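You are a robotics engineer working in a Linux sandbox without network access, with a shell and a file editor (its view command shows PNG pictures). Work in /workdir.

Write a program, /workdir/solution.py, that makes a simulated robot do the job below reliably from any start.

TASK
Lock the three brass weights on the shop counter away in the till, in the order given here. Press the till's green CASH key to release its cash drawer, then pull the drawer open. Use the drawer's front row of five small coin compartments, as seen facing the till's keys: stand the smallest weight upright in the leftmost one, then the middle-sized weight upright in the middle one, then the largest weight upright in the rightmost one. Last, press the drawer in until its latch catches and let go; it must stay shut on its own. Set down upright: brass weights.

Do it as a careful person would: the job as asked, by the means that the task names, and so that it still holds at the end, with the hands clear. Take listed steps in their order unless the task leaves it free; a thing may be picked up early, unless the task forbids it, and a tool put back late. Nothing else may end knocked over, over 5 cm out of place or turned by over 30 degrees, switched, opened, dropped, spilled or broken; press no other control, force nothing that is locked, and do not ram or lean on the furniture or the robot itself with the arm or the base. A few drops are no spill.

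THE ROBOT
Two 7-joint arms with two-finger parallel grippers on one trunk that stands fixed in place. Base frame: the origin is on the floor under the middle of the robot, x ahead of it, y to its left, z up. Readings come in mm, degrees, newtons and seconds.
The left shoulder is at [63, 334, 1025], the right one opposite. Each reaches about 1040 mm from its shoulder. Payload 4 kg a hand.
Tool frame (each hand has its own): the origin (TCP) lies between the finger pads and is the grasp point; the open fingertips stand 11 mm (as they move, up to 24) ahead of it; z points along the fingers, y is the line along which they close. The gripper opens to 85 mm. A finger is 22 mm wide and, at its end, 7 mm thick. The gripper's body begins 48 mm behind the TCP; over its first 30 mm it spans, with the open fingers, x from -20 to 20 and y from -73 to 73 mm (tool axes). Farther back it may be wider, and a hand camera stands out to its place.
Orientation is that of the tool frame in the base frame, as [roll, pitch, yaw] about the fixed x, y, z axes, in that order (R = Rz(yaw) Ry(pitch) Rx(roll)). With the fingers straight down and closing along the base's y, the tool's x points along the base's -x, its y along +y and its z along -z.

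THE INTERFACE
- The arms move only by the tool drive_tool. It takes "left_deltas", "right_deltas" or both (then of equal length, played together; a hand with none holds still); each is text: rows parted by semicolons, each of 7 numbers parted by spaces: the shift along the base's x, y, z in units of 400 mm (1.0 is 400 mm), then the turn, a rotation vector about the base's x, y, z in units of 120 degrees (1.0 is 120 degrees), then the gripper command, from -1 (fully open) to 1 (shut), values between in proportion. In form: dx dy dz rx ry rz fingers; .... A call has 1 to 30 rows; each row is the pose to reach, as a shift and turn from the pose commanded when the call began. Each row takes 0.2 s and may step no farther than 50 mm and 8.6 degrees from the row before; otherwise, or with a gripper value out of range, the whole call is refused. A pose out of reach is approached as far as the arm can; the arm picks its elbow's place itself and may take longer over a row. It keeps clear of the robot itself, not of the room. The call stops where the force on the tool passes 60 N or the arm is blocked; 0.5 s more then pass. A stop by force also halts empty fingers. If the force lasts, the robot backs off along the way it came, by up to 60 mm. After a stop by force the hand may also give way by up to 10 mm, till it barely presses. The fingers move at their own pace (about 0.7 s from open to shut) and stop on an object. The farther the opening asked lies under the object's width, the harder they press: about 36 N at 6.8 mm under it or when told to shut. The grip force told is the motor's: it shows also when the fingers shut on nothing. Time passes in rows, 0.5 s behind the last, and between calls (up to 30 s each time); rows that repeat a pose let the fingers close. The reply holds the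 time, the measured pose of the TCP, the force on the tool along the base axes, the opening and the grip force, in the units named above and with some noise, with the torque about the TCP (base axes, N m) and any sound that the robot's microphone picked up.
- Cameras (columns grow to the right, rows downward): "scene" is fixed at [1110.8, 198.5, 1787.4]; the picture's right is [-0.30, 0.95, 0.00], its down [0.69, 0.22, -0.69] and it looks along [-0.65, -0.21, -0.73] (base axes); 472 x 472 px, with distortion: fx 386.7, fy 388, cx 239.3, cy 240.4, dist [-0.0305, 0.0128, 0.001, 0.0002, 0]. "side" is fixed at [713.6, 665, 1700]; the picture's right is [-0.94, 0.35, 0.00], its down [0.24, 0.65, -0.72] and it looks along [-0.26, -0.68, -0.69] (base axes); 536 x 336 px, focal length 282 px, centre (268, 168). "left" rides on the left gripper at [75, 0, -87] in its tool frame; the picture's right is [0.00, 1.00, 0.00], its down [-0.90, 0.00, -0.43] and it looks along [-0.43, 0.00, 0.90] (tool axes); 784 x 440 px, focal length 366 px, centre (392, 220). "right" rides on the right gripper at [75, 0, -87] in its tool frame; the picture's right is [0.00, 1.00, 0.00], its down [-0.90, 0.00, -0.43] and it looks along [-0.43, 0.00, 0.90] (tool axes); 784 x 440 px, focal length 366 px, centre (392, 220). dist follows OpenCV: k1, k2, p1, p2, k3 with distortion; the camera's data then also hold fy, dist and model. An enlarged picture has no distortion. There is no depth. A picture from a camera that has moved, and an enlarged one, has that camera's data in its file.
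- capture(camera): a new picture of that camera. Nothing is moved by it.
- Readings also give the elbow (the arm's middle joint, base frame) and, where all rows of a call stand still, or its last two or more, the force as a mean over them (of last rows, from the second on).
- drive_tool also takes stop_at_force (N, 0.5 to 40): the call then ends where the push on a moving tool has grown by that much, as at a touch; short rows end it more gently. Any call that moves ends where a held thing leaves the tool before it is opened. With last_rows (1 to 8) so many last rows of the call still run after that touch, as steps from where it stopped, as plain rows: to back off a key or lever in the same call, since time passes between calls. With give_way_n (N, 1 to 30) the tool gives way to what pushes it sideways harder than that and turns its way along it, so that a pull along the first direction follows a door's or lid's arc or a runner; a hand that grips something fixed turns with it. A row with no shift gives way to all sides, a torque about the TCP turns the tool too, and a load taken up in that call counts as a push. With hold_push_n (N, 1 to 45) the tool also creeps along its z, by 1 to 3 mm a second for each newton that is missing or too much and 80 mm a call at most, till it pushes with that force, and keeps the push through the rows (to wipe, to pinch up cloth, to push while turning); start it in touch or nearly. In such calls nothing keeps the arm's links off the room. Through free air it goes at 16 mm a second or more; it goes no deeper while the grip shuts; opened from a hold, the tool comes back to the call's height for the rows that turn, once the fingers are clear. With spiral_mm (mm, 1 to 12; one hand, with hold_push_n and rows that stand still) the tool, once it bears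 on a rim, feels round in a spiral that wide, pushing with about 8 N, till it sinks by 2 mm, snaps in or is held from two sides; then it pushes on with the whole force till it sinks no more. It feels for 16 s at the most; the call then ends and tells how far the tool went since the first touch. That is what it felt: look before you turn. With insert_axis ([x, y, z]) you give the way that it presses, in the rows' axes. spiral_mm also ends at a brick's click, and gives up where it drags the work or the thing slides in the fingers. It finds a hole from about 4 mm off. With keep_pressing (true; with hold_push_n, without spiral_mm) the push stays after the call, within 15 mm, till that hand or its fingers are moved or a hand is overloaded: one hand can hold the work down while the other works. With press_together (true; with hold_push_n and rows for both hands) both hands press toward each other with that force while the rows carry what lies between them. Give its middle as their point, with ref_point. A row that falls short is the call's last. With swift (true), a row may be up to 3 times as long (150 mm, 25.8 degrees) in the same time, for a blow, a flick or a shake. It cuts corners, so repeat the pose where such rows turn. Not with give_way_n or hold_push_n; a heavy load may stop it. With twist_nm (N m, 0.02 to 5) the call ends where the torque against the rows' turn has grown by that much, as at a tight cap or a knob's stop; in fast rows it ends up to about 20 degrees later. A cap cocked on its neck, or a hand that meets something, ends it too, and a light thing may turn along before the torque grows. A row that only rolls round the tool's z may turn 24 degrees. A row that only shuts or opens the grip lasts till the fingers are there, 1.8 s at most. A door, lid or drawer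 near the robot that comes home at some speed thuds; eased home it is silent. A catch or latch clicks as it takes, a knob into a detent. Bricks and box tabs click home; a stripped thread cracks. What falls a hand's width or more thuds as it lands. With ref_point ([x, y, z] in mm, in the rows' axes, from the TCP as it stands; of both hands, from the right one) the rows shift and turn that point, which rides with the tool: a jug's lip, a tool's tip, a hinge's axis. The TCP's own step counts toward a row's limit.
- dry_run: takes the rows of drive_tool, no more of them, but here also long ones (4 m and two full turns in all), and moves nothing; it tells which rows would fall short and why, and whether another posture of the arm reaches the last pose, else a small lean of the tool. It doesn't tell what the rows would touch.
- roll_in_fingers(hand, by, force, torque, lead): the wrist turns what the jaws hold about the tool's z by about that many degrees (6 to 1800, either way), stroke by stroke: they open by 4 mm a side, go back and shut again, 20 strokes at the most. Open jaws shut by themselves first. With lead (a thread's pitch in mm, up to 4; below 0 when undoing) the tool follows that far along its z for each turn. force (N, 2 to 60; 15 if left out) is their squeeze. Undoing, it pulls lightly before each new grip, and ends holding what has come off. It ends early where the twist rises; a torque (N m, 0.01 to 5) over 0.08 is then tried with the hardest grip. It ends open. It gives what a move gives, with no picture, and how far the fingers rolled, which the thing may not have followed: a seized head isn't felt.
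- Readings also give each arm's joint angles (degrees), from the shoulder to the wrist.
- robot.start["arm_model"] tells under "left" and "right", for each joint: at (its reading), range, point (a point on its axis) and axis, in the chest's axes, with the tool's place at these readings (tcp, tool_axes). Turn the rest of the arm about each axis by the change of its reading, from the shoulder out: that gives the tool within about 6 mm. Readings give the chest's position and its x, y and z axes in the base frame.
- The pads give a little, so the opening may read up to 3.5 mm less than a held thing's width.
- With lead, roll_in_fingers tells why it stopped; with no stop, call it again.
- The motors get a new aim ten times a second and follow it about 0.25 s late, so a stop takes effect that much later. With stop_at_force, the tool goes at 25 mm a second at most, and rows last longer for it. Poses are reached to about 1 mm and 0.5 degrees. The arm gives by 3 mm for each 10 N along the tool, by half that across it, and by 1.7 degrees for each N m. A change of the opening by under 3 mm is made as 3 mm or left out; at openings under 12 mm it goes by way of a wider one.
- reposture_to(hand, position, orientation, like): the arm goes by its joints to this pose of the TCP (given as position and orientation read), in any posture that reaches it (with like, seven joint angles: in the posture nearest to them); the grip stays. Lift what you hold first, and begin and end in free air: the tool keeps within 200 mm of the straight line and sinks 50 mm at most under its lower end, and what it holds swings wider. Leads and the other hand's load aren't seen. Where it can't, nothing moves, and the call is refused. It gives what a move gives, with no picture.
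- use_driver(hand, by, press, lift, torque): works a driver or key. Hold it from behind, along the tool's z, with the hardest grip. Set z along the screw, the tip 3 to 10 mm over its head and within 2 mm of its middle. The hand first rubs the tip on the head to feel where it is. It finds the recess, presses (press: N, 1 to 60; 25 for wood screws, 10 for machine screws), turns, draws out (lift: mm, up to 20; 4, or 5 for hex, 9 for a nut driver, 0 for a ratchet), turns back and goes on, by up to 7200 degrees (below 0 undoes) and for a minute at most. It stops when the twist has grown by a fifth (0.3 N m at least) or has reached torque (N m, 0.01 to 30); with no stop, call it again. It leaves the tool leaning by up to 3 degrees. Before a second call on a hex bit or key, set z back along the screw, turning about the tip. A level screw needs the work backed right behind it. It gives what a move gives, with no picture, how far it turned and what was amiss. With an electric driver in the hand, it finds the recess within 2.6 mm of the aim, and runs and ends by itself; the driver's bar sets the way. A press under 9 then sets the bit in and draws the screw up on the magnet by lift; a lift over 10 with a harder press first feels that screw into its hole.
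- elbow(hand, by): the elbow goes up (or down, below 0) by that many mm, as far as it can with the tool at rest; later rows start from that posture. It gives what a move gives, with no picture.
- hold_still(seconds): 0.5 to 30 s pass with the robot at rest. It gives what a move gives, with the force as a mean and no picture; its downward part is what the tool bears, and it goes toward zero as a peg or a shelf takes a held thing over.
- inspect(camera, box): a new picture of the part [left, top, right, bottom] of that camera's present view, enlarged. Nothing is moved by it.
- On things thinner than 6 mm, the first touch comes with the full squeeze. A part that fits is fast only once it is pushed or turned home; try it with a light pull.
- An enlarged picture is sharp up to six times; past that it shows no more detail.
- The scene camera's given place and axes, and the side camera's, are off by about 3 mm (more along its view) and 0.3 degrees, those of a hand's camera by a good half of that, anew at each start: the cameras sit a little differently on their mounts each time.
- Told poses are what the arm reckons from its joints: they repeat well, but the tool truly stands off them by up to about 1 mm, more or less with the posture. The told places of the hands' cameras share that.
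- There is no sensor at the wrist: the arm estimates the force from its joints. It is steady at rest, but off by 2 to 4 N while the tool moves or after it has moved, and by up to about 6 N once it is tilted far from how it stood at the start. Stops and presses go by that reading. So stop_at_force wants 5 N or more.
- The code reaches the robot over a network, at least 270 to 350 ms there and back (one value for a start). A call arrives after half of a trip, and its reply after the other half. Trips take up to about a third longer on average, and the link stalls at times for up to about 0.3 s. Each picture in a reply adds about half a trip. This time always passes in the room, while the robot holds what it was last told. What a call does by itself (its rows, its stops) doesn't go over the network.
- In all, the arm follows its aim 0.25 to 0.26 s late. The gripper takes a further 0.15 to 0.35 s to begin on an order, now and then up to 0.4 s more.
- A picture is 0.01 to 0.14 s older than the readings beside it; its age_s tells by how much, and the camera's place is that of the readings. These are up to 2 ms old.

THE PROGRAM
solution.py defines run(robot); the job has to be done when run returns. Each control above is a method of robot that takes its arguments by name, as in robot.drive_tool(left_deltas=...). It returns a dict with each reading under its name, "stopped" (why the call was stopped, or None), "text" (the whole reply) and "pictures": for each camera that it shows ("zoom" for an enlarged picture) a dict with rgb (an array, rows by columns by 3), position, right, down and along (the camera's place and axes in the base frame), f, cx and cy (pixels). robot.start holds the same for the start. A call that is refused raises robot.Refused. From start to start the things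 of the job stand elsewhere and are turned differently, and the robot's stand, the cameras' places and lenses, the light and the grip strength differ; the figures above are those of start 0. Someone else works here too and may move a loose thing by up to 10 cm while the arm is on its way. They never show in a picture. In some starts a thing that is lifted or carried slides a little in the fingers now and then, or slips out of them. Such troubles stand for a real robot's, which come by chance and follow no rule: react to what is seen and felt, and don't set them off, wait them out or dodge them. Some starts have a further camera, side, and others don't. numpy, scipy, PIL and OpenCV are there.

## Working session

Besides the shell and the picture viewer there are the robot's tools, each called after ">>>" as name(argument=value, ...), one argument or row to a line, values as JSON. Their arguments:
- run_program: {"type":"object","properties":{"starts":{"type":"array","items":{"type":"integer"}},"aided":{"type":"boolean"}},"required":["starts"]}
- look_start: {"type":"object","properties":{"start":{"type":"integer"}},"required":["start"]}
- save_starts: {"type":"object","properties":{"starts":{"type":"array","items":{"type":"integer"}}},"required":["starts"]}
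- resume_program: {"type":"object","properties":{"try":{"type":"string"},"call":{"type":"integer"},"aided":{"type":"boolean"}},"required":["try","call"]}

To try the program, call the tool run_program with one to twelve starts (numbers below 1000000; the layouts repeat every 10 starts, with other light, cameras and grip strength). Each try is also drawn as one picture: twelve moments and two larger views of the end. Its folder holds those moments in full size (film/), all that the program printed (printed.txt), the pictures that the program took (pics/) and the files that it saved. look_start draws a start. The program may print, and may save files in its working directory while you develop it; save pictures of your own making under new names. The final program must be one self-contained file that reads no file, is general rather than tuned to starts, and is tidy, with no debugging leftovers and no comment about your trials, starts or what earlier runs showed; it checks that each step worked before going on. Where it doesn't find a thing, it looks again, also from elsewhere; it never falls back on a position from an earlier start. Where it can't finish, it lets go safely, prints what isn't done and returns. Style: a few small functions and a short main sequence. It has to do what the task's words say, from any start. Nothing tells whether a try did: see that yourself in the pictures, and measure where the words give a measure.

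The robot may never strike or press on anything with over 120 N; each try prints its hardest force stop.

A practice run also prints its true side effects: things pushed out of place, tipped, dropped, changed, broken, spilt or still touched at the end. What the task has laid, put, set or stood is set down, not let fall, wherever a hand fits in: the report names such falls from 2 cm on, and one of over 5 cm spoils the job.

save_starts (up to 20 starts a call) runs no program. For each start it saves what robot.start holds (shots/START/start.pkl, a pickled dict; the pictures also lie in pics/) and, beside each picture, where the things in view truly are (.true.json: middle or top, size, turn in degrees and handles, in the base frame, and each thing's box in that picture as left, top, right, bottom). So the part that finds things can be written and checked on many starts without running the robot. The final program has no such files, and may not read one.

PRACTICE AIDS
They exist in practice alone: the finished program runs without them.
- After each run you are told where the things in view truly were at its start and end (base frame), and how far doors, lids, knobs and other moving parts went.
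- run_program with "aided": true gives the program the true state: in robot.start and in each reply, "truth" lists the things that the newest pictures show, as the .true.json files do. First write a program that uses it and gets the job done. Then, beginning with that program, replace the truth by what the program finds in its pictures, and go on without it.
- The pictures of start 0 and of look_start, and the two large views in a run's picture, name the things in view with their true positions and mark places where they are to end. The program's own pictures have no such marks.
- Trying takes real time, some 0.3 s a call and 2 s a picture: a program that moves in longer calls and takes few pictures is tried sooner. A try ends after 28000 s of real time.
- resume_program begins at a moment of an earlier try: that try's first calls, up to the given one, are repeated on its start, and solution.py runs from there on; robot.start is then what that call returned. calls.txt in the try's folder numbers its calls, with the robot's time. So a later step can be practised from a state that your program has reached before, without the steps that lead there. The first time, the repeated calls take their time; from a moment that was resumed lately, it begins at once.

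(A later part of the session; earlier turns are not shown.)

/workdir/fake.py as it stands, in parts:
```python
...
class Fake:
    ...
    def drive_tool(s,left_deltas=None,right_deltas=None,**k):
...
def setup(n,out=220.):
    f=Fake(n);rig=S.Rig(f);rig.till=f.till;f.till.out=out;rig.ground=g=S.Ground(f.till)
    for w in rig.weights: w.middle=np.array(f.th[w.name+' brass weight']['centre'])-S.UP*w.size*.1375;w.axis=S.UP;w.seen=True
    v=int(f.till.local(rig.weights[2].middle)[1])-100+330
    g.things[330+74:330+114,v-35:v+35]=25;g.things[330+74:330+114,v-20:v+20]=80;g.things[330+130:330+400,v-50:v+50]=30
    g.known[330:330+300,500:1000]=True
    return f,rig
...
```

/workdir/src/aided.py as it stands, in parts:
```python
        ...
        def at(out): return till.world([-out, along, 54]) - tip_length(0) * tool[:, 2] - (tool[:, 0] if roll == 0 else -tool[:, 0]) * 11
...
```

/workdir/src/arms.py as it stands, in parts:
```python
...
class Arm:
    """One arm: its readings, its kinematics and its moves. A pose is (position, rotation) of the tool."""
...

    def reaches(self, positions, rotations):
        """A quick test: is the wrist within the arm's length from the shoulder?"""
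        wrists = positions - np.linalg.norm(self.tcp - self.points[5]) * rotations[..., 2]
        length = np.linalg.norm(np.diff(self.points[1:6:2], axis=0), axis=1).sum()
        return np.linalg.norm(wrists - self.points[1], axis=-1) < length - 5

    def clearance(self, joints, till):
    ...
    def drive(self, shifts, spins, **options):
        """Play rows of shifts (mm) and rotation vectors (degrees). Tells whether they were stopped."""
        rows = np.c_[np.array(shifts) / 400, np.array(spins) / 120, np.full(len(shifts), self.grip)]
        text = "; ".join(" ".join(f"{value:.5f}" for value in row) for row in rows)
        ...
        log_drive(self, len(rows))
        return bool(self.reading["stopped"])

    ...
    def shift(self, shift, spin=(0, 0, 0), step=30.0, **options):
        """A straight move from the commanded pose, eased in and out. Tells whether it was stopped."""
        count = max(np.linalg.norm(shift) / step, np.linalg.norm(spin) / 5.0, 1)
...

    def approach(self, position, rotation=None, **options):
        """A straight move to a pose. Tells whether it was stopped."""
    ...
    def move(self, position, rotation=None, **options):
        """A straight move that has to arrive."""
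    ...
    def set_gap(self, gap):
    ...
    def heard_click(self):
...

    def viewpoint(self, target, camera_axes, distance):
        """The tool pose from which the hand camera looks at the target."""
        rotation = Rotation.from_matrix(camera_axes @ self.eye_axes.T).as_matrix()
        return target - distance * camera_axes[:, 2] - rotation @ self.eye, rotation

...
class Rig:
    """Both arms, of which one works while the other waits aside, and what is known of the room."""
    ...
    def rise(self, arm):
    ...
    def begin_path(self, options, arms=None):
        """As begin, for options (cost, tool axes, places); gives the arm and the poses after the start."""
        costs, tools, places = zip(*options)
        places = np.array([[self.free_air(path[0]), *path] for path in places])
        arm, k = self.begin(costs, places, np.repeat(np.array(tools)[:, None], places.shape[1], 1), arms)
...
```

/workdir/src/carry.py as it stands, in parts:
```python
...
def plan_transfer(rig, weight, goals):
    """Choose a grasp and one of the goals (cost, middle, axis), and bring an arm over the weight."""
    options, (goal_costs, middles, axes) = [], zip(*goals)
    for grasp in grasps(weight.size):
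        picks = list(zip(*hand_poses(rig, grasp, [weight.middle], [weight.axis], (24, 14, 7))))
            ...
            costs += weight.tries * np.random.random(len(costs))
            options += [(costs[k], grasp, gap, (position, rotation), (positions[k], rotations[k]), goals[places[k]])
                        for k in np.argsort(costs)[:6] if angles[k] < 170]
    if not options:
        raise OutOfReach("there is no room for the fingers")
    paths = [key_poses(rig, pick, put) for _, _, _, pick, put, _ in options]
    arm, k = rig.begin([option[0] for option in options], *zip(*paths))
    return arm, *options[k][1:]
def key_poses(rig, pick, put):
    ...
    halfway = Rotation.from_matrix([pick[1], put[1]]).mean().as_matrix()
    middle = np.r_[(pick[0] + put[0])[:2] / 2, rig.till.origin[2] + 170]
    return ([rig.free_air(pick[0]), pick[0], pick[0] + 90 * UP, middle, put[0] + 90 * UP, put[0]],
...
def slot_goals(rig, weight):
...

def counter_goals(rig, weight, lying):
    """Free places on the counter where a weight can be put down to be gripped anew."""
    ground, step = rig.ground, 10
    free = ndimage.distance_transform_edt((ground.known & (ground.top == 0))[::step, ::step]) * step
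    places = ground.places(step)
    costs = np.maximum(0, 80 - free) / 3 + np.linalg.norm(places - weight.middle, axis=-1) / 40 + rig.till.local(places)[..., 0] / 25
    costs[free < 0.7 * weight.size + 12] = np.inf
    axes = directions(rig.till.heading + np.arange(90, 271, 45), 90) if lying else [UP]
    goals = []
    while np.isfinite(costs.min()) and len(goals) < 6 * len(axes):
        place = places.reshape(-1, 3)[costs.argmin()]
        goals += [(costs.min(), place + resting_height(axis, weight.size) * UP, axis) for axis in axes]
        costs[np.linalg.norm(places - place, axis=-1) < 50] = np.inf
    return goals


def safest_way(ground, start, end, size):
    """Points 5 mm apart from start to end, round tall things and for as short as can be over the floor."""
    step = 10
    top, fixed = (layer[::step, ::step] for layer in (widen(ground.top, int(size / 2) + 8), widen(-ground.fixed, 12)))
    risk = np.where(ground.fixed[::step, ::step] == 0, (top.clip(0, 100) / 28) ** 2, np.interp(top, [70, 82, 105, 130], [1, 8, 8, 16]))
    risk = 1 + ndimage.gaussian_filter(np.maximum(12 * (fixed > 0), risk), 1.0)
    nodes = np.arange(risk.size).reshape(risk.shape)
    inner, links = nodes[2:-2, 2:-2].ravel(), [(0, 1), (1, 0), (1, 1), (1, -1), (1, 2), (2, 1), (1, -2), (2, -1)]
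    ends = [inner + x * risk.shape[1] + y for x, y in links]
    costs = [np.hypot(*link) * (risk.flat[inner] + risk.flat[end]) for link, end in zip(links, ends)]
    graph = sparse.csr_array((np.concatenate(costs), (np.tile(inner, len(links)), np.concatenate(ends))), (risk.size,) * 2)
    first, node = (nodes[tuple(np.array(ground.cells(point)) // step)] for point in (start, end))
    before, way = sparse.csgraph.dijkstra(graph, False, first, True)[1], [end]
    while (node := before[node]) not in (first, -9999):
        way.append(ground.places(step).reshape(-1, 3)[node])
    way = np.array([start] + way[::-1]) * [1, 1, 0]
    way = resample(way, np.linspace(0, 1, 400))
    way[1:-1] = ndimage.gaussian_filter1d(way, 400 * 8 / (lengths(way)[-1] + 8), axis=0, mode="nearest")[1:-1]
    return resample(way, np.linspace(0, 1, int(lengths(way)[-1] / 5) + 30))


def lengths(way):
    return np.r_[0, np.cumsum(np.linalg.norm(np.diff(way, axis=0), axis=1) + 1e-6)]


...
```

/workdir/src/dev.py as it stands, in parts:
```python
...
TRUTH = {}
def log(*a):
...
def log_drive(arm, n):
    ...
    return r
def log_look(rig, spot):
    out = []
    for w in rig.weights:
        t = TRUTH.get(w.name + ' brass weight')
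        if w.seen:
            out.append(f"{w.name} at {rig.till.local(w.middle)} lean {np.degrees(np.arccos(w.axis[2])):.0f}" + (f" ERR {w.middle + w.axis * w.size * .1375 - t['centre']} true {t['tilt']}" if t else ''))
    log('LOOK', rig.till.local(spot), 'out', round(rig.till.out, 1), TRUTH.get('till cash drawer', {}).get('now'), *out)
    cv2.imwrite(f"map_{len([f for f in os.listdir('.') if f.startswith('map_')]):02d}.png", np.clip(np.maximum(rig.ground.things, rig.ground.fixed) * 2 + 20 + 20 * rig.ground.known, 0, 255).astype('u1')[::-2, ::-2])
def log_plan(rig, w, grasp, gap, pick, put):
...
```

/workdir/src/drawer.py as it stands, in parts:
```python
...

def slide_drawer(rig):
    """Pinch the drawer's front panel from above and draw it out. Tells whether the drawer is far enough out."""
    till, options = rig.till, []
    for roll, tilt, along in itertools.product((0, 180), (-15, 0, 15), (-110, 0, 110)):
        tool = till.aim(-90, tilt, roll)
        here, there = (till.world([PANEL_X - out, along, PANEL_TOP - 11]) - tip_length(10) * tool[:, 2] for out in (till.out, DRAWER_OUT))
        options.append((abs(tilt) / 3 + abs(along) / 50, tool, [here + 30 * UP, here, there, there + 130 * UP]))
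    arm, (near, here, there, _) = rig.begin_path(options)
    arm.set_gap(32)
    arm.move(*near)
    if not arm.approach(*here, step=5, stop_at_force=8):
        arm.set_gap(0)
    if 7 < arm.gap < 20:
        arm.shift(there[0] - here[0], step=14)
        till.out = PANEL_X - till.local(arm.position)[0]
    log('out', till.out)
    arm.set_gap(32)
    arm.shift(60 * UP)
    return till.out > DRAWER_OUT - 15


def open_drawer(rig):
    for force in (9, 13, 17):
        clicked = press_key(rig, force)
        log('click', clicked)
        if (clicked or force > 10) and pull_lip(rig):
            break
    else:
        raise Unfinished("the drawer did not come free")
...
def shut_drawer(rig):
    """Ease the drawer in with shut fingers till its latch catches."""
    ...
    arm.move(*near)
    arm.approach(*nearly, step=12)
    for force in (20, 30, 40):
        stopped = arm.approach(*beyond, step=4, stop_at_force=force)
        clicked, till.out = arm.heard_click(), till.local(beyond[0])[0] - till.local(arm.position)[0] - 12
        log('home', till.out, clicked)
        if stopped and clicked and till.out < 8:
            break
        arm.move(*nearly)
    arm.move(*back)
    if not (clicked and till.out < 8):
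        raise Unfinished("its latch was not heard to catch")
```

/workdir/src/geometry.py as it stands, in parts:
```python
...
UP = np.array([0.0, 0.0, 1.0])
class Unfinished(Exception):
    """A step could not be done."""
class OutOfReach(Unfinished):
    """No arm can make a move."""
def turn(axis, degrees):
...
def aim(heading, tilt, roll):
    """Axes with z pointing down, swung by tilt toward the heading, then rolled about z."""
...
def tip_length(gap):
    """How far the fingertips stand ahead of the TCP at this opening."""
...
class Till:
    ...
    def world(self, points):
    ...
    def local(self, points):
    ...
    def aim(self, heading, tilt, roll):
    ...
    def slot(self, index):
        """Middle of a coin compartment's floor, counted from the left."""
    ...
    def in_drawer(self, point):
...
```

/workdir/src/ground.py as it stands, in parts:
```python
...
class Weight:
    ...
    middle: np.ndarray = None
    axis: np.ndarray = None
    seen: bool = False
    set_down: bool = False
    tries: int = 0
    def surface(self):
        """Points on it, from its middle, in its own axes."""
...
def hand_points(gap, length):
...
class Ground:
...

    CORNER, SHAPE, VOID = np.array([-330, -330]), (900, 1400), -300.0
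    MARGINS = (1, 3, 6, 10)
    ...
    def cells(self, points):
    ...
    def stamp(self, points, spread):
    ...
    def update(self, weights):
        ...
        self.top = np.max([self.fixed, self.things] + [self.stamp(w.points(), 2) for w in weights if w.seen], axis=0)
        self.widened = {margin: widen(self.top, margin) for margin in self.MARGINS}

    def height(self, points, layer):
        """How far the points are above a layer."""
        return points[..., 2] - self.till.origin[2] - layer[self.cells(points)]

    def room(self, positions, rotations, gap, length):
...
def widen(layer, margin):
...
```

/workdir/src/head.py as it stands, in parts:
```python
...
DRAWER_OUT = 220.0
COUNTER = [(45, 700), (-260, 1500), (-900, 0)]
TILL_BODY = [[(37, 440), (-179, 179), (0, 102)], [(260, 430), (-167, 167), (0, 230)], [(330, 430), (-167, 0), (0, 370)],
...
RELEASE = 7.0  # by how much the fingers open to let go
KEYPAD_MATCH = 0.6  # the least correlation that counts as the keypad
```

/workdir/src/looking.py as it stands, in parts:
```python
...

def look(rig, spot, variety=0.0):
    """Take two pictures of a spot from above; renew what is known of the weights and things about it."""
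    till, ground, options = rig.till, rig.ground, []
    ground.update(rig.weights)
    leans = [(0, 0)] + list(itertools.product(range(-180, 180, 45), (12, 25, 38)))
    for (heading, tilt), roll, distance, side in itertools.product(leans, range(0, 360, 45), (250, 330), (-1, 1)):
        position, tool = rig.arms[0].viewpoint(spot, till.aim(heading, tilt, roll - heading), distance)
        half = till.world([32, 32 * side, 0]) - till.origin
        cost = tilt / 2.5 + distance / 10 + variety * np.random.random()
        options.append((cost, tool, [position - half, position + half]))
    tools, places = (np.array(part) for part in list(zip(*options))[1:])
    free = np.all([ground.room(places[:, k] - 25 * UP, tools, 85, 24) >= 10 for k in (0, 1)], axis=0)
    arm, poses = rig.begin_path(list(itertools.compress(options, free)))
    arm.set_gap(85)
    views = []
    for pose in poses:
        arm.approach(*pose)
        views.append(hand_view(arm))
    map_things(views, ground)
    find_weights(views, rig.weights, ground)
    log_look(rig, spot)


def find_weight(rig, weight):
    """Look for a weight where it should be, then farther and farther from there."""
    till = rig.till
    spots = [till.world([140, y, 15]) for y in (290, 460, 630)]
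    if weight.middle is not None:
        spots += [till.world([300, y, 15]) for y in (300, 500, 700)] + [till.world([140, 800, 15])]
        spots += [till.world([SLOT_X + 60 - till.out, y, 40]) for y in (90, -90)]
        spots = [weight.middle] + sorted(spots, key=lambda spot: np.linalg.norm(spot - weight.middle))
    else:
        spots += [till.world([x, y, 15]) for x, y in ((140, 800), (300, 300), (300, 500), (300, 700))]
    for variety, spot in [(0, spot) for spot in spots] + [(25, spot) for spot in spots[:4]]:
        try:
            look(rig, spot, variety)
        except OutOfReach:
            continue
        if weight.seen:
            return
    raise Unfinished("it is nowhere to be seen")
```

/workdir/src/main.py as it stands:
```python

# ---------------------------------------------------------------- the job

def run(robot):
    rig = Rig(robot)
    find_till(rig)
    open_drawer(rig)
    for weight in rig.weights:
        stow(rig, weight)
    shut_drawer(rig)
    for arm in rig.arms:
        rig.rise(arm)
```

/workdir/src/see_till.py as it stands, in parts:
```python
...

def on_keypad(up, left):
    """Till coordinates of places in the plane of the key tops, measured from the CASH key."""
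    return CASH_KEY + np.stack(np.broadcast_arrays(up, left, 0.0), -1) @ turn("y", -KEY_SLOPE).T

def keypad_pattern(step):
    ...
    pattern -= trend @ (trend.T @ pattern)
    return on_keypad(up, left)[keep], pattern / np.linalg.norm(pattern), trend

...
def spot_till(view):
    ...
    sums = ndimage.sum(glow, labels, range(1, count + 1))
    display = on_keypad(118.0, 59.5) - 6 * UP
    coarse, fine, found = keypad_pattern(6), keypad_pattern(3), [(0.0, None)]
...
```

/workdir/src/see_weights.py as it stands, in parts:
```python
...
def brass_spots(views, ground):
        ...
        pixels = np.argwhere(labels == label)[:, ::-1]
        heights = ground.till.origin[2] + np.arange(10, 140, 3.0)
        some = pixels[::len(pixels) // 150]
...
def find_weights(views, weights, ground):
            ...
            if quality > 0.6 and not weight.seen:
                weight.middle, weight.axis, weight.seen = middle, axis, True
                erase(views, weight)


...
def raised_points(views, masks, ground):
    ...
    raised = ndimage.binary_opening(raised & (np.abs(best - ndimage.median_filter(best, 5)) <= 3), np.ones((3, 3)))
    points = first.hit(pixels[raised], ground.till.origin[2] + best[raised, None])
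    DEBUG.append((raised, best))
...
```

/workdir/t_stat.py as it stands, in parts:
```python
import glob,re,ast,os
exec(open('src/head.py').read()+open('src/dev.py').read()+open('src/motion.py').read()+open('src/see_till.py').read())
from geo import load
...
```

```bash
cd /workdir && mkdir -p old && mv src/aided.py src/motion.py t_w.py t_till.py t_e.py t_stat.py old/ && cp -r src old/src_v1 && python3 - <<'EOF'
import re
def sub(f, a, b, n=1):
    s=open(f).read()
    assert s.count(a)>=1, (f,a)
    open(f,'w').write(s.replace(a,b) if n==0 else s.replace(a,b,n))

# head
sub('src/head.py', "COUNTER = [(45, 700), (-260, 1500), (-900, 0)]", "COUNTER = [(45, 700), (-1500, 1500), (-900, 0)]")
sub('src/head.py', "KEYPAD_MATCH = 0.6  # the least correlation that counts as the keypad\n",
 "KEYPAD_MATCH = 0.6  # the least correlation that counts as the keypad\nUNSEEN_HEIGHT = 85.0  # how tall a thing is feared where the counter has not been seen\nMOST_TRIES = 16  # for each weight\n")

# ground
sub('src/ground.py', "    axis: np.ndarray = None\n", "    axis: np.ndarray = None\n    home: np.ndarray = None\n")
sub('src/ground.py', "np.array([-330, -330]), (900, 1400), -300.0", "np.array([-330, -1000]), (900, 2000), -300.0")
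sub('src/ground.py', """        self.widened = {margin: widen(self.top, margin) for margin in self.MARGINS}
""", """        self.widened = {margin: widen(self.top, margin) for margin in self.MARGINS}
        self.feared = np.where((self.fixed == 0) & ~self.known, np.maximum(self.top, UNSEEN_HEIGHT), self.top)

    def forget(self, points, spread):
        self.things[self.stamp(points, spread) > self.VOID] = self.VOID
""")

# arms
sub('src/arms.py', '''    def reaches(self, positions, rotations):
        """A quick test: is the wrist within the arm's length from the shoulder?"""
        wrists = positions - np.linalg.norm(self.tcp - self.points[5]) * rotations[..., 2]
        length = np.linalg.norm(np.diff(self.points[1:6:2], axis=0), axis=1).sum()
        return np.linalg.norm(wrists - self.points[1], axis=-1) < length - 5
''', '''    def spare_reach(self, positions, rotations):
        """By how much the wrist is nearer to the shoulder than the arm is long."""
        wrists = positions - np.linalg.norm(self.tcp - self.points[5]) * rotations[..., 2]
        length = np.linalg.norm(np.diff(self.points[1:6:2], axis=0), axis=1).sum()
        return length - np.linalg.norm(wrists - self.points[1], axis=-1)

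    def reaches(self, positions, rotations):
        return self.spare_reach(positions, rotations) > 8
''')
sub('src/arms.py', '''Tells whether they were stopped."""
        rows =''', '''Tells whether they were cut short."""
        goal = self.position + shifts[-1]
        rows =''')
sub('src/arms.py', '''return bool(self.reading["stopped"])''', '''return bool(self.reading["stopped"]) or np.linalg.norm(self.position - goal) > 8''')
sub('src/arms.py', "Tells whether it was stopped.", "Tells whether it was cut short.", 0)
sub('src/arms.py', '''    def viewpoint(self, target, camera_axes, distance):
        """The tool pose from which the hand camera looks at the target."""
        rotation = Rotation.from_matrix(camera_axes @ self.eye_axes.T).as_matrix()
''', '''    def viewpoint(self, target, camera_axes, distance, above=0.0):
        """The tool pose from which the hand camera sees the target, so many degrees above the picture's middle."""
        rotation = Rotation.from_matrix(camera_axes @ turn("y", -above) @ self.eye_axes.T).as_matrix()
''')

# till
sub('src/see_till.py', "return on_keypad(up, left)[keep], pattern", "return on_keypad(up, left, -3.0)[keep], pattern")
sub('src/see_till.py', '''def on_keypad(up, left):
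    """Till coordinates of places in the plane of the key tops, measured from the CASH key."""
    return CASH_KEY + np.stack(np.broadcast_arrays(up, left, 0.0), -1)''', '''def on_keypad(up, left, above=0.0):
    """Till coordinates of places on the slope of the key tops, measured from the CASH key."""
    return CASH_KEY + np.stack(np.broadcast_arrays(up, left, above), -1)''')
sub('src/see_till.py', "on_keypad(118.0, 59.5) - 6 * UP", "on_keypad(116.0, 59.5, -6.0)")

# weights
sub('src/see_weights.py', "np.arange(10, 140, 3.0)", "np.arange(10, 190, 3.0)")
sub('src/see_weights.py', """                weight.middle, weight.axis, weight.seen = middle, axis, True
""", """                weight.middle, weight.axis, weight.seen = middle, axis, True
                weight.home = middle if weight.home is None else weight.home
""")
s=open('src/see_weights.py').read()
i=s.index("    points = first.hit(pixels[raised]")
s=s[:i]+'''    return first.hit(pixels[raised], ground.till.origin[2] + best[raised, None])


def map_things(views, ground):
    """Add the things that stand on the part of the counter which both views show."""
    masks = [blind_spots(view, ground) for view in views]
    one, other = (raised_points(views[::way], masks[::way], ground) for way in (1, -1))
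    if len(one) and len(other):
        heights = ground.stamp(one[spatial.KDTree(other).query(one)[0] < 3], 5)
        ground.things = np.where(ground.fixed == 0, np.maximum(heights, ground.things), ground.VOID)
    shown = np.all([view.sample(widen(view.hidden.astype(np.float32), 12), ground.places(5) + height * UP) == 0
                    for view in views for height in (0, UNSEEN_HEIGHT)], axis=0)
    ground.known |= np.kron(shown, np.ones((5, 5), bool))
'''
open('src/see_weights.py','w').write(s)

s=open('src/looking.py').read()
i=s.index("def look(rig")
s=s[:i]+'''def look(rig, spot, variety=0.0):
    """Take two pictures of a spot from above; renew what is known of the weights and things about it."""
    till, ground, options = rig.till, rig.ground, []
    ground.update(rig.weights)
    leans = [(0, 0)] + list(itertools.product(range(-180, 180, 45), (12, 25, 38)))
    for (heading, tilt), roll, distance, side in itertools.product(leans, range(-180, 180, 45), (270, 330), (-1, 1)):
        position, tool = rig.arms[0].viewpoint(spot, till.aim(heading, tilt, roll - heading), distance, above=13)
        half = till.world([24, 38 * side, 0]) - till.origin
        cost = tilt / 2.5 + distance / 30 + 6 * abs(np.sin(np.radians(roll))) + variety * np.random.random()
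        options.append((cost, tool, [position - half, position + half]))
    tools, places = (np.array(part) for part in list(zip(*options))[1:])
    free = np.all([ground.room(places[:, k] - 25 * UP, tools, 85, 24) >= 10 for k in (0, 1)], axis=0)
    arm, poses = rig.begin_path(list(itertools.compress(options, free)))
    arm.set_gap(85)
    views = []
    for pose in poses:
        arm.approach(*pose)
        views.append(hand_view(arm))
    map_things(views, ground)
    find_weights(views, rig.weights, ground)
    for weight in rig.weights:
        if weight.seen:
            ground.forget(weight.points(), 8)
    log_look(rig, spot)


def find_weight(rig, weight):
    """Look for a weight where it should be, then farther and farther from there. Tells whether it was seen."""
    till, ground = rig.till, rig.ground
    spots = [till.world([x, y, 15]) for x in (135, 270) for y in (320, 540, 760)]
    if weight.middle is None:
        spots.sort(key=lambda spot: ground.known[ground.cells(spot)])
        spots += [till.world([135, y, 15]) for y in (-320, -540)]
    else:
        spots += [till.world([x, y, 40]) for x in (SLOT_X - till.out, -20) for y in (90, -90)] + [till.world([120, 60, 130])]
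        spots = [weight.middle] + sorted(spots, key=lambda spot: np.linalg.norm(spot - weight.middle))
    weight.seen = False
    for variety, spot in [(weight.tries, spot) for spot in spots] + [(25, spot) for spot in spots[:4]]:
        try:
            look(rig, spot, variety)
        except OutOfReach:
            continue
        if weight.seen:
            break
    return weight.seen
'''
open('src/looking.py','w').write(s)

# drawer
s=open('src/drawer.py').read()
i=s.index("def slide_drawer");j=s.index("def open_drawer")
s=s[:i]+'''def slide_drawer(rig):
    """Pinch the drawer's front panel from above and draw it to its place. Tells whether it is there."""
    till, options = rig.till, []
    inside = [weight for weight in rig.weights if weight.middle is not None and till.in_drawer(weight.middle)]
    for roll, tilt, along in itertools.product((0, 180), (-15, 0, 15), (-125, -62, 0, 62, 125)):
        tool = till.aim(-90, tilt, roll)
        here, there = (till.world([PANEL_X - out, along, PANEL_TOP - 11]) - tip_length(10) * tool[:, 2] for out in (till.out, DRAWER_OUT))
        in_the_way = sum(np.linalg.norm((weight.middle - here)[:2]) < 75 for weight in inside)
        options.append((abs(tilt) / 3 + abs(along) / 50 + 20 * in_the_way, tool, [here + 30 * UP, here, there, there + 130 * UP]))
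    arm, (near, here, there, _) = rig.begin_path(options)
    opening = 60 if till.out > 120 else 32
    arm.set_gap(opening)
    arm.move(*near)
    if not arm.approach(*here, step=5, stop_at_force=8):
        arm.set_gap(0)
    pinched = 7 < arm.gap < 20
    if pinched:
        arm.shift(there[0] - here[0], step=14)
        till.out = PANEL_X - till.local(arm.position)[0]
    log('out', till.out, pinched)
    arm.set_gap(32)
    arm.shift(60 * UP)
    for weight in inside:
        weight.seen = False
    return pinched and till.out > DRAWER_OUT - 15


'''+s[j:]
i=s.index("    for force in (20, 30, 40):")
s=s[:i]+'''    for force in (20, 30, 40):
        arm.approach(*beyond, step=4, stop_at_force=force)
        clicked |= arm.heard_click()
        till.out = till.local(beyond[0])[0] - till.local(arm.position)[0] - 12
        log('home', till.out, clicked)
        if clicked and till.out < 9:
            break
        arm.move(*nearly)
    arm.move(*back)
    if not (clicked and till.out < 9):
        raise Unfinished("the drawer's latch was not heard to catch")
'''
s=s.replace("    arm.approach(*nearly, step=12)\n","    arm.approach(*nearly, step=12)\n    clicked = arm.heard_click()\n")
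open('src/drawer.py','w').write(s)

# carry
s=open('src/carry.py').read()
s=s.replace("rig.till.origin[2] + 170]","rig.till.origin[2] + 120]")
s=s.replace("pick, put, _ in options]","pick, put in options]").replace("(positions[k], rotations[k]), goals[places[k]])","(positions[k], rotations[k]))")
s=s.replace("one of the goals (cost, middle, axis), and bring an arm over the weight.\"\"\"","one of the goals (cost, middle, axis), and bring an arm over the weight.\n\n    Gives the arm, the grasp, the opening to come down with, and the poses to pick and to put at.\"\"\"")
i=s.index("def counter_goals")
s=s[:i]+'''def counter_goals(rig, weight, lying):
    """Free places on the counter, near where the weights stood, to put one down and grip it anew."""
    ground, step = rig.ground, 10
    free = ndimage.distance_transform_edt((ground.feared == 0)[::step, ::step]) * step
    places = ground.places(step)
    from_home = np.min([np.linalg.norm(places - other.home, axis=-1) for other in rig.weights if other.home is not None], axis=0)
    costs = np.maximum(0, 80 - free) / 3 + np.linalg.norm(places - weight.middle, axis=-1) / 40 + from_home / 15
    costs[(free < 0.7 * weight.size + 12) | (from_home > 120)] = np.inf
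    axes = directions(rig.till.heading + np.arange(90, 271, 45), 90) if lying else [UP]
    goals = []
    while np.isfinite(costs.min()) and len(goals) < 6 * len(axes):
        place = places.reshape(-1, 3)[costs.argmin()]
        goals += [(costs.min(), place + resting_height(axis, weight.size) * UP, axis) for axis in axes]
        costs[np.linalg.norm(places - place, axis=-1) < 50] = np.inf
    return goals


def safest_way(ground, start, end, size):
    """Points 5 mm apart from start to end, round tall things and well away from the floor below."""
    step = 10
    places, fixed = ground.places(step), ground.fixed[::step, ::step]
    top = widen(ground.feared, int(size / 2) + 12)[::step, ::step]
    from_edge = ndimage.distance_transform_edt(ground.fixed >= 0)[::step, ::step]
    risk = np.where(fixed == 0, (top.clip(0, 100) / 28) ** 2, np.interp(top, [70, 105], [1, 6]))
    risk += np.interp(from_edge, [0, 30, 90], [40, 1.5, 0]) + np.maximum(0, ground.till.local(places)[..., 0] - 150) / 40
    risk = 1 + ndimage.gaussian_filter(risk, 0.7)
    nodes = np.arange(risk.size).reshape(risk.shape)
    inner, links = nodes[2:-2, 2:-2].ravel(), [(0, 1), (1, 0), (1, 1), (1, -1), (1, 2), (2, 1), (1, -2), (2, -1)]
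    ends = [inner + x * risk.shape[1] + y for x, y in links]
    costs = [np.hypot(*link) * (risk.flat[inner] + risk.flat[end]) for link, end in zip(links, ends)]
    graph = sparse.csr_array((np.concatenate(costs), (np.tile(inner, len(links)), np.concatenate(ends))), (risk.size,) * 2)
    first, node = (nodes[tuple((np.array(ground.cells(point)) + step // 2) // step)] for point in (start, end))
    before, way = sparse.csgraph.dijkstra(graph, False, first, True)[1], [end]
    while (node := before[node]) not in (first, -9999):
        way.append(places.reshape(-1, 3)[node])
    way = resample(np.array([start] + way[::-1]) * [1, 1, 0], np.linspace(0, 1, 400))
    way[1:-1] = ndimage.gaussian_filter1d(way, 400 * 8 / (lengths(way)[-1] + 8), axis=0, mode="nearest")[1:-1]
    return resample(way, np.linspace(0, 1, int(lengths(way)[-1] / 5) + 30))


def lengths(way):
    return np.r_[0, np.cumsum(np.linalg.norm(np.diff(way, axis=0), axis=1) + 1e-6)]


def resample(way, shares):
    return np.stack([np.interp(shares * lengths(way)[-1], lengths(way), column) for column in way.T], 1)


def ramped(values, way, slope):
    """Values along a way, raised so that each is kept for a stretch and then falls no faster than the slope."""
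    along = lengths(way)
    return (values - slope * np.maximum(0, np.abs(along - along[:, None]) - 12)).max(1)


def low_poses(ground, weight, grasp, way, rotations):
    """The positions of the tool that keep the held weight on the way, just clear of all that is below."""
    held = (weight.surface() - grasp.position) @ grasp.rotation
    positions = way + rotations @ (grasp.position @ grasp.rotation)
    load, hand = (positions[:, None] + points @ rotations.mT for points in (held, hand_points(grasp.width, tip_length(grasp.width))))
    lifts = [14 - ground.height(load, np.maximum(widen(ground.feared, 9), 22)).min(1), 14 - ground.height(hand, ground.widened[10]).min(1)]
    return positions + np.outer(ramped(np.max(lifts, axis=0), way, 1.2), UP)


def carry(rig, arm, weight, grasp, put):
    """Lift the held weight and bring it to just above its goal. Tells whether the hand got there."""
    start, middle = arm.position, -grasp.position @ grasp.rotation
    way = safest_way(rig.ground, start + arm.rotation @ middle, put[0] + put[1] @ middle, weight.size)
    spin = Rotation.from_matrix(put[1] @ arm.rotation.T).as_rotvec()
    rotations = Rotation.from_rotvec(np.outer(np.linspace(0, 1, len(way)), spin)).as_matrix() @ arm.rotation
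    # Where the arm would be stretched out, the hand leans back toward the shoulder.
    lacking = 30 - arm.spare_reach(low_poses(rig.ground, weight, grasp, way, rotations), rotations)
    leans = np.clip(ramped(lacking / 4.7, way, 0.3), 0, 0.7 * np.minimum(lengths(way), lengths(way[::-1])[::-1]))
    hinges = np.cross(way - arm.points[1], UP)
    rotations = Rotation.from_rotvec(hinges * (leans / np.linalg.norm(hinges, axis=1))[:, None], degrees=True).as_matrix() @ rotations
    positions = np.r_[[start], low_poses(rig.ground, weight, grasp, way, rotations)]
    path = np.c_[positions - start, 200 * (np.r_[rotations[:1], rotations] @ arm.rotation.T).reshape(-1, 9)]
    count = int(lengths(path)[-1] / 28) + 4
    speeds = np.minimum(np.arange(1, count + 1), np.arange(count, 0, -1)).clip(max=3)
    rows = resample(path, np.r_[0, np.cumsum(speeds)] / speeds.sum())
    log('carry', np.round(rig.till.local(start + rows[::2, :3])).astype(int).tolist(), 'lean', round(leans.max()))
    return not arm.follow(rows[:, :3], Rotation.from_matrix(rows[:, 3:].reshape(-1, 3, 3) / 200))


def holds(arm, grasp):
    return 0.95 * grasp.width - 4.5 < arm.gap < grasp.width + 4


def lower(arm, grasp, put):
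    """Lower the held weight till it bears on something. Tells whether that is the floor it was meant for."""
    for force in (7, 11):
        if holds(arm, grasp) and arm.position[2] > put[0][2] + 5:
            arm.approach(put[0] - 10 * UP, put[1], step=5, stop_at_force=force)
    log('landed', arm.position - put[0], holds(arm, grasp))
    return holds(arm, grasp) and arm.position[2] < put[0][2] + 20


def deliver(rig, arm, weight, grasp, pick, put):
    """Set the held weight down at its goal or else where it came from. Tells whether it was held to the end."""
    for pose in (put, pick):
        if holds(arm, grasp) and carry(rig, arm, weight, grasp, pose) and lower(arm, grasp, pose):
            break
        if holds(arm, grasp):
            arm.shift(25 * UP)
    else:
        if holds(arm, grasp):
            arm.approach(np.r_[pick[0][:2], max(arm.position[2], pick[0][2] + 110)], pick[1], stop_at_force=12)
            lower(arm, grasp, pick)
    kept = holds(arm, grasp)
    if kept:
        arm.set_gap(grasp.width + RELEASE)
    return kept


def still_there(rig, arm, weight):
    """Whether the weight is between the open fingers, as expected."""
    patch = Patch([hand_view(arm)], weight.middle, 1.1 * weight.size, rig.ground)
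    axes = np.tile(weight.axis, (9, 1))
    _, shift = climb(lambda shifts: patch.score(weight.middle + np.c_[shifts, np.zeros(9)], axes, weight.size), [0, 0], [2, 2], 3)
    quality = patch.quality(weight.middle + np.r_[shift, 0], weight.axis, weight.size)
    log('there', shift, quality)
    return np.linalg.norm(shift) < 6 and quality > 0.5


def transfer(rig, weight, goals):
    """Take a weight to one of the goals. Whatever comes of it, weight.middle tells where to look next."""
    arm, grasp, gap, pick, put = plan_transfer(rig, weight, goals)
    log_plan(rig, weight, grasp, gap, pick, put)
    arm.set_gap(gap)
    arm.move(pick[0] + 95 * UP, pick[1])
    arm.approach(*pick, step=8, stop_at_force=8)
    if abs(arm.position[2] - pick[0][2]) < 4 and still_there(rig, arm, weight):
        arm.set_gap(0.95 * grasp.width - 7.5)
        if holds(arm, grasp):
            weight.set_down = deliver(rig, arm, weight, grasp, pick, put)
            place = arm.position - arm.rotation @ (grasp.position @ grasp.rotation)
            weight.middle = np.r_[place[:2], rig.till.origin[2] + 30]
        else:
            arm.set_gap(gap)
    arm.shift(75 * UP, step=15)


def drag(rig, weight):
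    """Draw a weight that is hemmed in toward free room, with shut fingertips pressing on its top."""
    till, ground, points, options = rig.till, rig.ground, weight.points(), []
    free = ndimage.distance_transform_edt((ground.top >= 0) & (ground.top < till.local(points)[:, 2].min() + 8))
    shifts = np.concatenate([far * directions(till.heading + np.arange(0, 360, 15), 90) for far in (6, 10, 15, 20)])
    rooms = free[ground.cells(points + shifts[:, None])].clip(max=25)
    shift = shifts[np.argmax(rooms.min(1) + rooms.mean(1) + weight.tries / 5 * np.random.random(len(shifts)))]
    top = points[points[:, 2] > points[:, 2].max() - 2].mean(0)
    leans = [(0, 0)] + list(itertools.product(range(0, 360, 45), (12, 25)))
    for (heading, tilt), roll, aside in itertools.product(leans, range(0, 360, 45), (0, 3, 6)):
        tool = till.aim(heading, tilt, roll - heading)
        touch = top + aside * shift / np.linalg.norm(shift) - tip_length(0) * tool[:, 2]
        if ground.room(np.array([touch, touch + 1.3 * shift]) - 2 * UP, np.array([tool] * 2), 0, tip_length(0)).all():
            options.append((tilt / 5 + aside, tool, [touch + 70 * UP, touch - 6 * UP]))
    arm, (above, below) = rig.begin_path(options)
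    log('DRAG', weight.name, till.local(top), till.local(top + shift) - till.local(top))
    arm.set_gap(0)
    arm.move(*above)
    if arm.approach(*below, step=5, stop_at_force=7):
        arm.shift(1.3 * shift, step=3, hold_push_n=7)
    arm.shift(75 * UP, step=15)
    if till.in_drawer(top):
        slide_drawer(rig)


def advance(rig, weight):
    """Bring a weight to its compartment or, if no grasp allows that, to a better place for the next one."""
    rig.ground.update([other for other in rig.weights if other is not weight])
    for goals in (slot_goals(rig, weight), counter_goals(rig, weight, False), counter_goals(rig, weight, True)):
        try:
            return transfer(rig, weight, goals)
        except OutOfReach as e:
            log('no plan', e)
        if in_its_slot(rig, weight):
            weight.set_down = True
            return
    try:
        drag(rig, weight)
    finally:
        rig.ground.forget(weight.points(), 50)


def in_its_slot(rig, weight):
    if not weight.seen:
        return False
    offset = np.abs(rig.till.local(weight.middle) - rig.till.local(rig.till.slot(weight.slot)))
    return weight.axis[2] > 0.97 and (offset < [44, 30, WEIGHT_MIDDLE * weight.size + 8]).all()


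def stowed(rig, weight):
    return weight.set_down and in_its_slot(rig, weight)


def stow_weights(rig):
    """Stand the weights in their compartments in their order, going back to one that has been upset."""
    lost = [weight for weight in rig.weights if not (weight.seen or find_weight(rig, weight))]
    for _ in range(3 * MOST_TRIES):
        waiting = [weight for weight in rig.weights if not (stowed(rig, weight) or weight in lost)]
        if not waiting:
            break
        weight = waiting[0]
        if not find_weight(rig, weight) or weight.tries > MOST_TRIES:
            lost.append(weight)
        elif not stowed(rig, weight):
            try:
                advance(rig, weight)
            except Unfinished as trouble:
                print(f"Another try at the {weight.name} weight: {trouble}.")
            weight.seen, weight.tries = False, weight.tries + 1
            for later in rig.weights[rig.weights.index(weight) + 1:]:
                later.set_down = False
'''
s=s.replace("    options, (goal_costs, middles, axes) = [], zip(*goals)\n","    if not goals:\n        raise OutOfReach(\"there is no place to put it\")\n    options, (goal_costs, middles, axes) = [], zip(*goals)\n")
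open('src/carry.py','w').write(s)

sub('src/arms.py', '''        costs, tools, places = zip(*options)
''','''        if not options:
            raise OutOfReach("there is no room for the hand")
        costs, tools, places = zip(*options)
''')

open('src/main.py','w').write('''

# ---------------------------------------------------------------- the job

def withdraw(rig):
    """Take the hands away from the counter."""
    for arm in rig.arms:
        rig.rise(arm)


def run(robot):
    rig, shut = Rig(robot), False
    try:
        find_till(rig)
        open_drawer(rig)
        stow_weights(rig)
        left_out = [weight for weight in rig.weights if not in_its_slot(rig, weight)]
        shut_drawer(rig)
        shut = True
    except (Unfinished, robot.Refused) as trouble:
        print(f"Stopped: {trouble}.")
        left_out = [weight for weight in rig.weights if not in_its_slot(rig, weight)]
    withdraw(rig)
    for weight in left_out:
        print(f"Not done: the {weight.name} weight does not stand in its compartment.")
    if not shut:
        print("Not done: the drawer has not been pressed shut.")
''')
EOF
cat > src/drop.py <<'EOF'

# dev only: lets each weight go once somewhere on its way
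_rng = np.random.default_rng()
_carry, _follow, _state = carry, Arm.follow, {'armed': None, 'done': []}
def carry(rig, arm, weight, grasp, put):
    if weight.name not in _state['done']:
        _state['done'].append(weight.name); _state['armed'] = (rig, weight)
    return _carry(rig, arm, weight, grasp, put)
def follow(self, shifts, turns, **o):
    if not _state['armed']: return _follow(self, shifts, turns, **o)
    rig, weight = _state['armed']; _state['armed'] = None
    n = len(shifts); k = int(_rng.integers(DROP_FROM(n), n))
    idx = list(range(min(k + 3, n))) + [n - 1] * max(0, k + 3 - n)
    log('DROP', weight.name, k, n, rig.till.local(self.position + shifts[min(k + 1, n - 1)]))
    shut, base = self.grip, 0
    if len(idx) > 30:
        base = len(idx) - 20; _follow(self, shifts[:base + 1], turns[:base + 1])
    rows = [np.r_[(shifts[j] - shifts[base]) / 400, (turns[j] * turns[base].inv()).as_rotvec(degrees=True) / 120, shut if i < k else shut - 0.4] for i, j in enumerate(idx) if i > base]
    self.reading = self.robot.drive_tool(**{self.hand + "_deltas": "; ".join(" ".join(f"{v:.5f}" for v in r) for r in rows)})
    log_drive(self, len(rows))
    self.drive(np.zeros((1, 3)), np.zeros((1, 3))); self.drive(np.zeros((2, 3)), np.zeros((2, 3)))
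    return True
Arm.follow = follow
DROP_FROM = lambda n: 2
EOF
cat > build.sh <<'EOF'
#!/bin/bash
cd /workdir/src && cat head.py dev.py geometry.py ground.py arms.py see_till.py see_weights.py looking.py drawer.py carry.py main.py $@ > ../solution.py
EOF
sed -i 's/v=int(f.till.local(rig.weights\[2\].middle)\[1\])-100+330/v=int(f.till.local(rig.weights[2].middle)[1])-100+1000/; s/g.known\[330:330+300,500:1000\]=True/g.known[330:330+220,1170:1900]=True/; s/w.axis=S.UP;w.seen=True$/w.axis=S.UP;w.seen=True;w.home=w.middle/' fake.py
./build.sh && time python3 fake.py 1 4 2>&1 | cut -c1-420
```

```text
== 1
chosen left 206 9.8 13.8 244 [162, 82]
chosen left 63 -8.9 32.0 208 [152, 60]
PLAN small cost 3.5 w 25 gap 39 pick [118.8 233.   35.9] tilt 22 x [ 0.8 -0.5  0.4] z [ 0.3 -0.2 -0.9] put [-131.   131.    59.2] tilt 22 x [-0.  -0.9  0.4] z [-0.  -0.4 -0.9]
carry [[119, 233, 36], [119, 233, 62], [119, 233, 113], [117, 231, 163], [102, 207, 196], [86, 175, 206], [66, 146, 197], [35, 129, 188], [7, 114, 165], [-17, 99, 131], [-49, 96, 110], [-84, 103, 116], [-117, 122, 116], [-131, 131, 106]] lean 0
chosen left 314 10.6 13.8 342 [370, 559]
t 7 miss 0.0
chosen left 16 14.4 9.0 244 [316, 46]
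chosen left 793 8.2 15.2 192 [923, 0]
PLAN middle cost 3.5 w 32 gap 56 pick [102.4 522.8  42.3] tilt 12 x [ 0.5 -0.8  0.2] z [ 0.1 -0.2 -1. ] put [-127.     3.2   65. ] tilt 12 x [-0.  -1.   0.2] z [-0.  -0.2 -1. ]
carry [[102, 523, 42], [102, 523, 69], [140, 500, 78], [167, 459, 79], [165, 410, 86], [157, 360, 87], [156, 309, 87], [144, 273, 116], [130, 243, 155], [107, 219, 195], [85, 179, 210], [56, 139, 203], [18, 117, 191], [-7, 100, 156], [-28, 76, 119], [-65, 46, 122], [-111, 21, 122], [-127, 3, 117]] lean 16
chosen left 109 10.8 13.8 330 [222, 639]
t 13 miss 0.0
chosen left 16 14.4 9.0 273 [291, 73]
chosen left 1070 -7.3 29.7 173 [100, 73]
PLAN large cost 3.5 w 43 gap 67 pick [101.6 438.8  47.8] tilt 40 x [ 0.2 -0.7  0.6] z [ 0.2 -0.6 -0.8] put [-132.6 -116.2   70.3] tilt 40 x [-0.2 -0.7  0.6] z [-0.2 -0.6 -0.8]
carry [[102, 439, 48], [102, 439, 74], [138, 425, 91], [158, 378, 91], [159, 326, 91], [156, 284, 113], [140, 254, 154], [114, 233, 194], [97, 196, 217], [71, 151, 216], [34, 126, 199], [-1, 106, 174], [-20, 79, 133], [-44, 38, 121], [-66, -6, 127], [-90, -52, 127], [-120, -95, 127], [-133, -116, 131]] lean 2
chosen left 316 10.3 13.8 238 [107, 664]
t 18 miss 0.0
== 4
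chosen left 6 11.3 11.0 206 [347, 20]
chosen left 5 -1.4 24.7 116 [126, 0]
PLAN small cost 0.0 w 25 gap 49 pick [124.6 213.2  28. ] tilt 12 x [ 0.3  0.9 -0.2] z [-0.1 -0.2 -1. ] put [-131.   121.7   51.2] tilt 12 x [-0.  -1.  -0.2] z [ 0.   0.2 -1. ]
carry [[125, 213, 28], [125, 213, 55], [125, 213, 109], [125, 213, 164], [120, 206, 199], [110, 190, 204], [101, 173, 204], [89, 158, 198], [75, 144, 195], [59, 134, 189], [42, 125, 180], [25, 116, 176], [10, 106, 154], [-5, 95, 133], [-22, 89, 120], [-41, 88, 112], [-61, 88, 108], [-80, 93, 108], [-97, 101, 108], [-114, 112, 108], [-128, 120, 106]] lean 0
chosen left 0 13.6 9.0 264 [751, 277]
t 5 miss 0.0
chosen left 17 12.6 9.0 190 [678, 7]
chosen left 2332 15.0 7.5 124 [4281, 0]
PLAN middle cost 1.8 w 32 gap 56 pick [103.9 499.9  37.3] tilt 0 x [ 0. -1.  0.] z [ 0.  0. -1.] put [-127.   -0.   60.] tilt 0 x [ 0. -1.  0.] z [ 0.  0. -1.]
carry [[104, 500, 37], [104, 500, 64], [139, 471, 73], [169, 428, 73], [164, 378, 81], [160, 325, 81], [160, 289, 120], [147, 244, 135], [123, 221, 176], [100, 189, 207], [73, 144, 204], [34, 117, 189], [0, 98, 157], [-25, 75, 116], [-63, 43, 117], [-111, 18, 117], [-127, 0, 112]] lean 0
chosen left 1 13.6 9.0 318 [642, 335]
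t 11 miss 0.0
chosen left 16 13.4 9.0 189 [677, 17]
chosen left 2254 16.5 6.5 117 [3520, 0]
PLAN large cost 3.5 w 43 gap 67 pick [103.9 409.4  51.2] tilt 0 x [ 0.3 -1.   0. ] z [ 0.  0. -1.] put [-135.  -125.    73.6] tilt 0 x [ 0.3 -1.   0. ] z [ 0.  0. -1.]
carry [[104, 409, 51], [104, 409, 78], [141, 396, 94], [160, 348, 95], [160, 299, 104], [155, 260, 135], [131, 235, 173], [107, 212, 214], [88, 166, 220], [57, 129, 211], [14, 107, 200], [-12, 86, 159], [-32, 55, 125], [-55, 10, 131], [-79, -38, 131], [-109, -80, 131], [-130, -117, 135]] lean 0
chosen left 700 10.7 13.8 373 [456, 345]
t 17 miss 0.0
real	0m36.225s
user	0m35.649s
sys	0m0.612s
```

```bash
cd /workdir && python3 - <<'EOF'
def sub(f, a, b, n=1):
    s=open(f).read()
    assert s.count(a)>=1, (f,a)
    open(f,'w').write(s.replace(a,b) if n==0 else s.replace(a,b,n))
sub('src/carry.py','''    places, fixed = ground.places(step), ground.fixed[::step, ::step]
    top = widen(ground.feared, int(size / 2) + 12)[::step, ::step]
    from_edge = ndimage.distance_transform_edt(ground.fixed >= 0)[::step, ::step]
    risk = np.where(fixed == 0, (top.clip(0, 100) / 28) ** 2, np.interp(top, [70, 105], [1, 6]))
    risk += np.interp(from_edge, [0, 30, 90], [40, 1.5, 0]) +''','''    places, loose = ground.places(step), ground.feared * (ground.feared > ground.fixed)
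    things, till = (widen(layer, int(size / 2) + 12)[::step, ::step] for layer in (loose - ground.fixed.clip(min=0), ground.fixed))
    from_edge = ndimage.distance_transform_edt(ground.fixed >= 0)[::step, ::step]
    risk = (things.clip(0, 100) / 28) ** 2 + np.interp(till, [70, 105, 140, 190], [0, 2, 3, 14])
    risk += np.interp(from_edge, [0, 28, 70], [40, 1, 0]) +''')
sub('src/carry.py','way, 1.2), UP)','way, 2.0), UP)')
EOF
./build.sh && time python3 fake.py 1 4 2>&1 | grep "^carry\|^t" | cut -c1-420
```

```text
carry [[119, 233, 36], [119, 233, 62], [118, 232, 114], [101, 219, 158], [84, 201, 196], [71, 165, 197], [47, 137, 193], [18, 120, 178], [-2, 107, 138], [-29, 96, 110], [-66, 96, 116], [-101, 111, 116], [-126, 129, 110]] lean 0
t 6 miss 0.0
carry [[102, 523, 42], [102, 523, 69], [140, 501, 78], [167, 460, 79], [165, 412, 86], [157, 362, 87], [156, 311, 87], [140, 263, 87], [117, 236, 116], [100, 220, 162], [83, 201, 206], [63, 155, 204], [28, 123, 193], [3, 108, 159], [-13, 92, 119], [-45, 58, 116], [-86, 30, 122], [-123, 8, 122]] lean 13
t 12 miss 0.0
carry [[102, 439, 48], [102, 439, 74], [138, 426, 91], [158, 379, 91], [159, 327, 91], [152, 276, 91], [134, 247, 120], [114, 234, 167], [99, 216, 214], [76, 171, 217], [42, 140, 205], [9, 123, 179], [-9, 100, 138], [-29, 59, 121], [-51, 14, 125], [-74, -32, 127], [-102, -76, 127], [-128, -109, 131]] lean 0
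t 17 miss 0.0
carry [[125, 213, 28], [125, 213, 55], [125, 213, 109], [118, 213, 153], [102, 211, 185], [90, 197, 194], [83, 178, 195], [76, 160, 195], [65, 144, 189], [51, 130, 184], [34, 120, 180], [19, 112, 154], [5, 102, 133], [-12, 92, 121], [-30, 88, 112], [-50, 88, 104], [-69, 89, 108], [-88, 97, 108], [-106, 106, 108], [-122, 117, 108], [-131, 122, 106]] lean 0
t 5 miss 0.0
carry [[104, 500, 37], [104, 500, 64], [139, 471, 73], [169, 427, 73], [164, 378, 81], [160, 325, 81], [160, 290, 114], [148, 245, 126], [118, 219, 132], [98, 207, 180], [78, 168, 198], [48, 129, 191], [11, 106, 172], [-10, 90, 125], [-43, 57, 111], [-84, 28, 117], [-123, 5, 117]] lean 0
t 11 miss 0.0
carry [[104, 409, 51], [104, 409, 78], [141, 396, 94], [160, 347, 95], [160, 296, 101], [156, 262, 134], [130, 231, 140], [110, 219, 188], [90, 191, 220], [67, 148, 211], [26, 123, 203], [-1, 105, 166], [-15, 79, 125], [-39, 31, 125], [-62, -15, 131], [-87, -63, 131], [-121, -103, 131], [-135, -125, 135]] lean 0
t 16 miss 0.0
real	0m33.422s
user	0m32.900s
sys	0m0.698s
```

```bash
cd /workdir && python3 - <<'EOF'
s=open('src/dev.py').read()
s=s.replace("def log_look(rig, spot):\n    out = []\n","def log_look(rig, spot):\n    out = []\n    d = TRUTH.get('till cash drawer')\n    if d and not TRUTH.get('_e'):\n        TRUTH['_e'] = 1; log('TILLERR', -rig.till.local(np.r_[(np.array(d['handles'][0]) - np.array(d['axis']) * d['now'])[:2], 880]))\n")
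s=s.replace("[::-2, ::-2])","[-200::-2, :600:-2])")
open('src/dev.py','w').write(s)
EOF
cat > brief.py <<'EOF'
import sys,re,glob
for pat in sys.argv[1:]:
  for d in sorted(glob.glob(f'runs/{pat}*')):
    print('==',d); last=None
    for l in open(d+'/log.txt'):
        l=l.rstrip()
        if l.startswith('TILLERR') or l.startswith(('DROP','DRAG','refused','no plan')): print(' ',l[:110])
        elif l.startswith('PLAN'):
            m=re.match(r'PLAN (\w+) cost (\S+) w (\d+) gap (\d+) pick (\[.*?\]) tilt (\d+).*put (\[.*?\]) tilt (\d+)',l)
            f=lambda s:[round(float(x)) for x in s[1:-1].split()]
            print('  PLAN',m[1],'w',m[3],'g',m[4],f(m[5]),m[6],'->',f(m[7]),m[8])
        elif l.startswith('LOOK'):
            items=re.findall(r'(\w+) at (\[.*?\]) lean (\d+)(?: ERR (\[.*?\]) true (\S+))?',l); out=[]
            for n,p,le,e,t in items:
                err=[float(x) for x in e[1:-1].split()] if e else [0,0,0]
                if (int(le)>0 or max(abs(err[0]),abs(err[1]))>2.5 or (t and t!='0')) and (n,p) not in (last or []): out.append(f"{n}{[round(float(x)) for x in p[1:-1].split()]} lean {le}/{t} err {err}")
            last=[(n,p) for n,p,*_ in items]
            m=re.search(r'out (\S+) (\S+)',l)
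            if m[2]!='None' and abs(float(m[1])-float(m[2]))>3: out.append(f'OUT {m[1]}/{m[2]}')
            print('  look',''.join(n[0] for n,*_ in items),*out)
        elif l.startswith('there'):
            q=float(l.split()[-1])
            if q<0.8: print(' ',l[:50])
        elif l.startswith('landed'):
            v=[float(x) for x in re.search(r'\[(.*?)\]',l)[1].split()]
            if abs(v[2])>3 or 'False' in l: print(' ',l)
        elif l.startswith('out') and 'False' in l or l.startswith('home') and 'False' in l: print(' ',l)
        elif l.startswith('  drive') and re.search('left the tool|out of reach|blocked|passed|thud|60 N|short',l): print('   !',l[8:60],l[l.index("['") if "['" in l else l.index('["'):][:130])
    print('  printed:',open(d+'/printed.txt').read()[-300:].strip())
EOF
./build.sh
```

```text
(no output)
```

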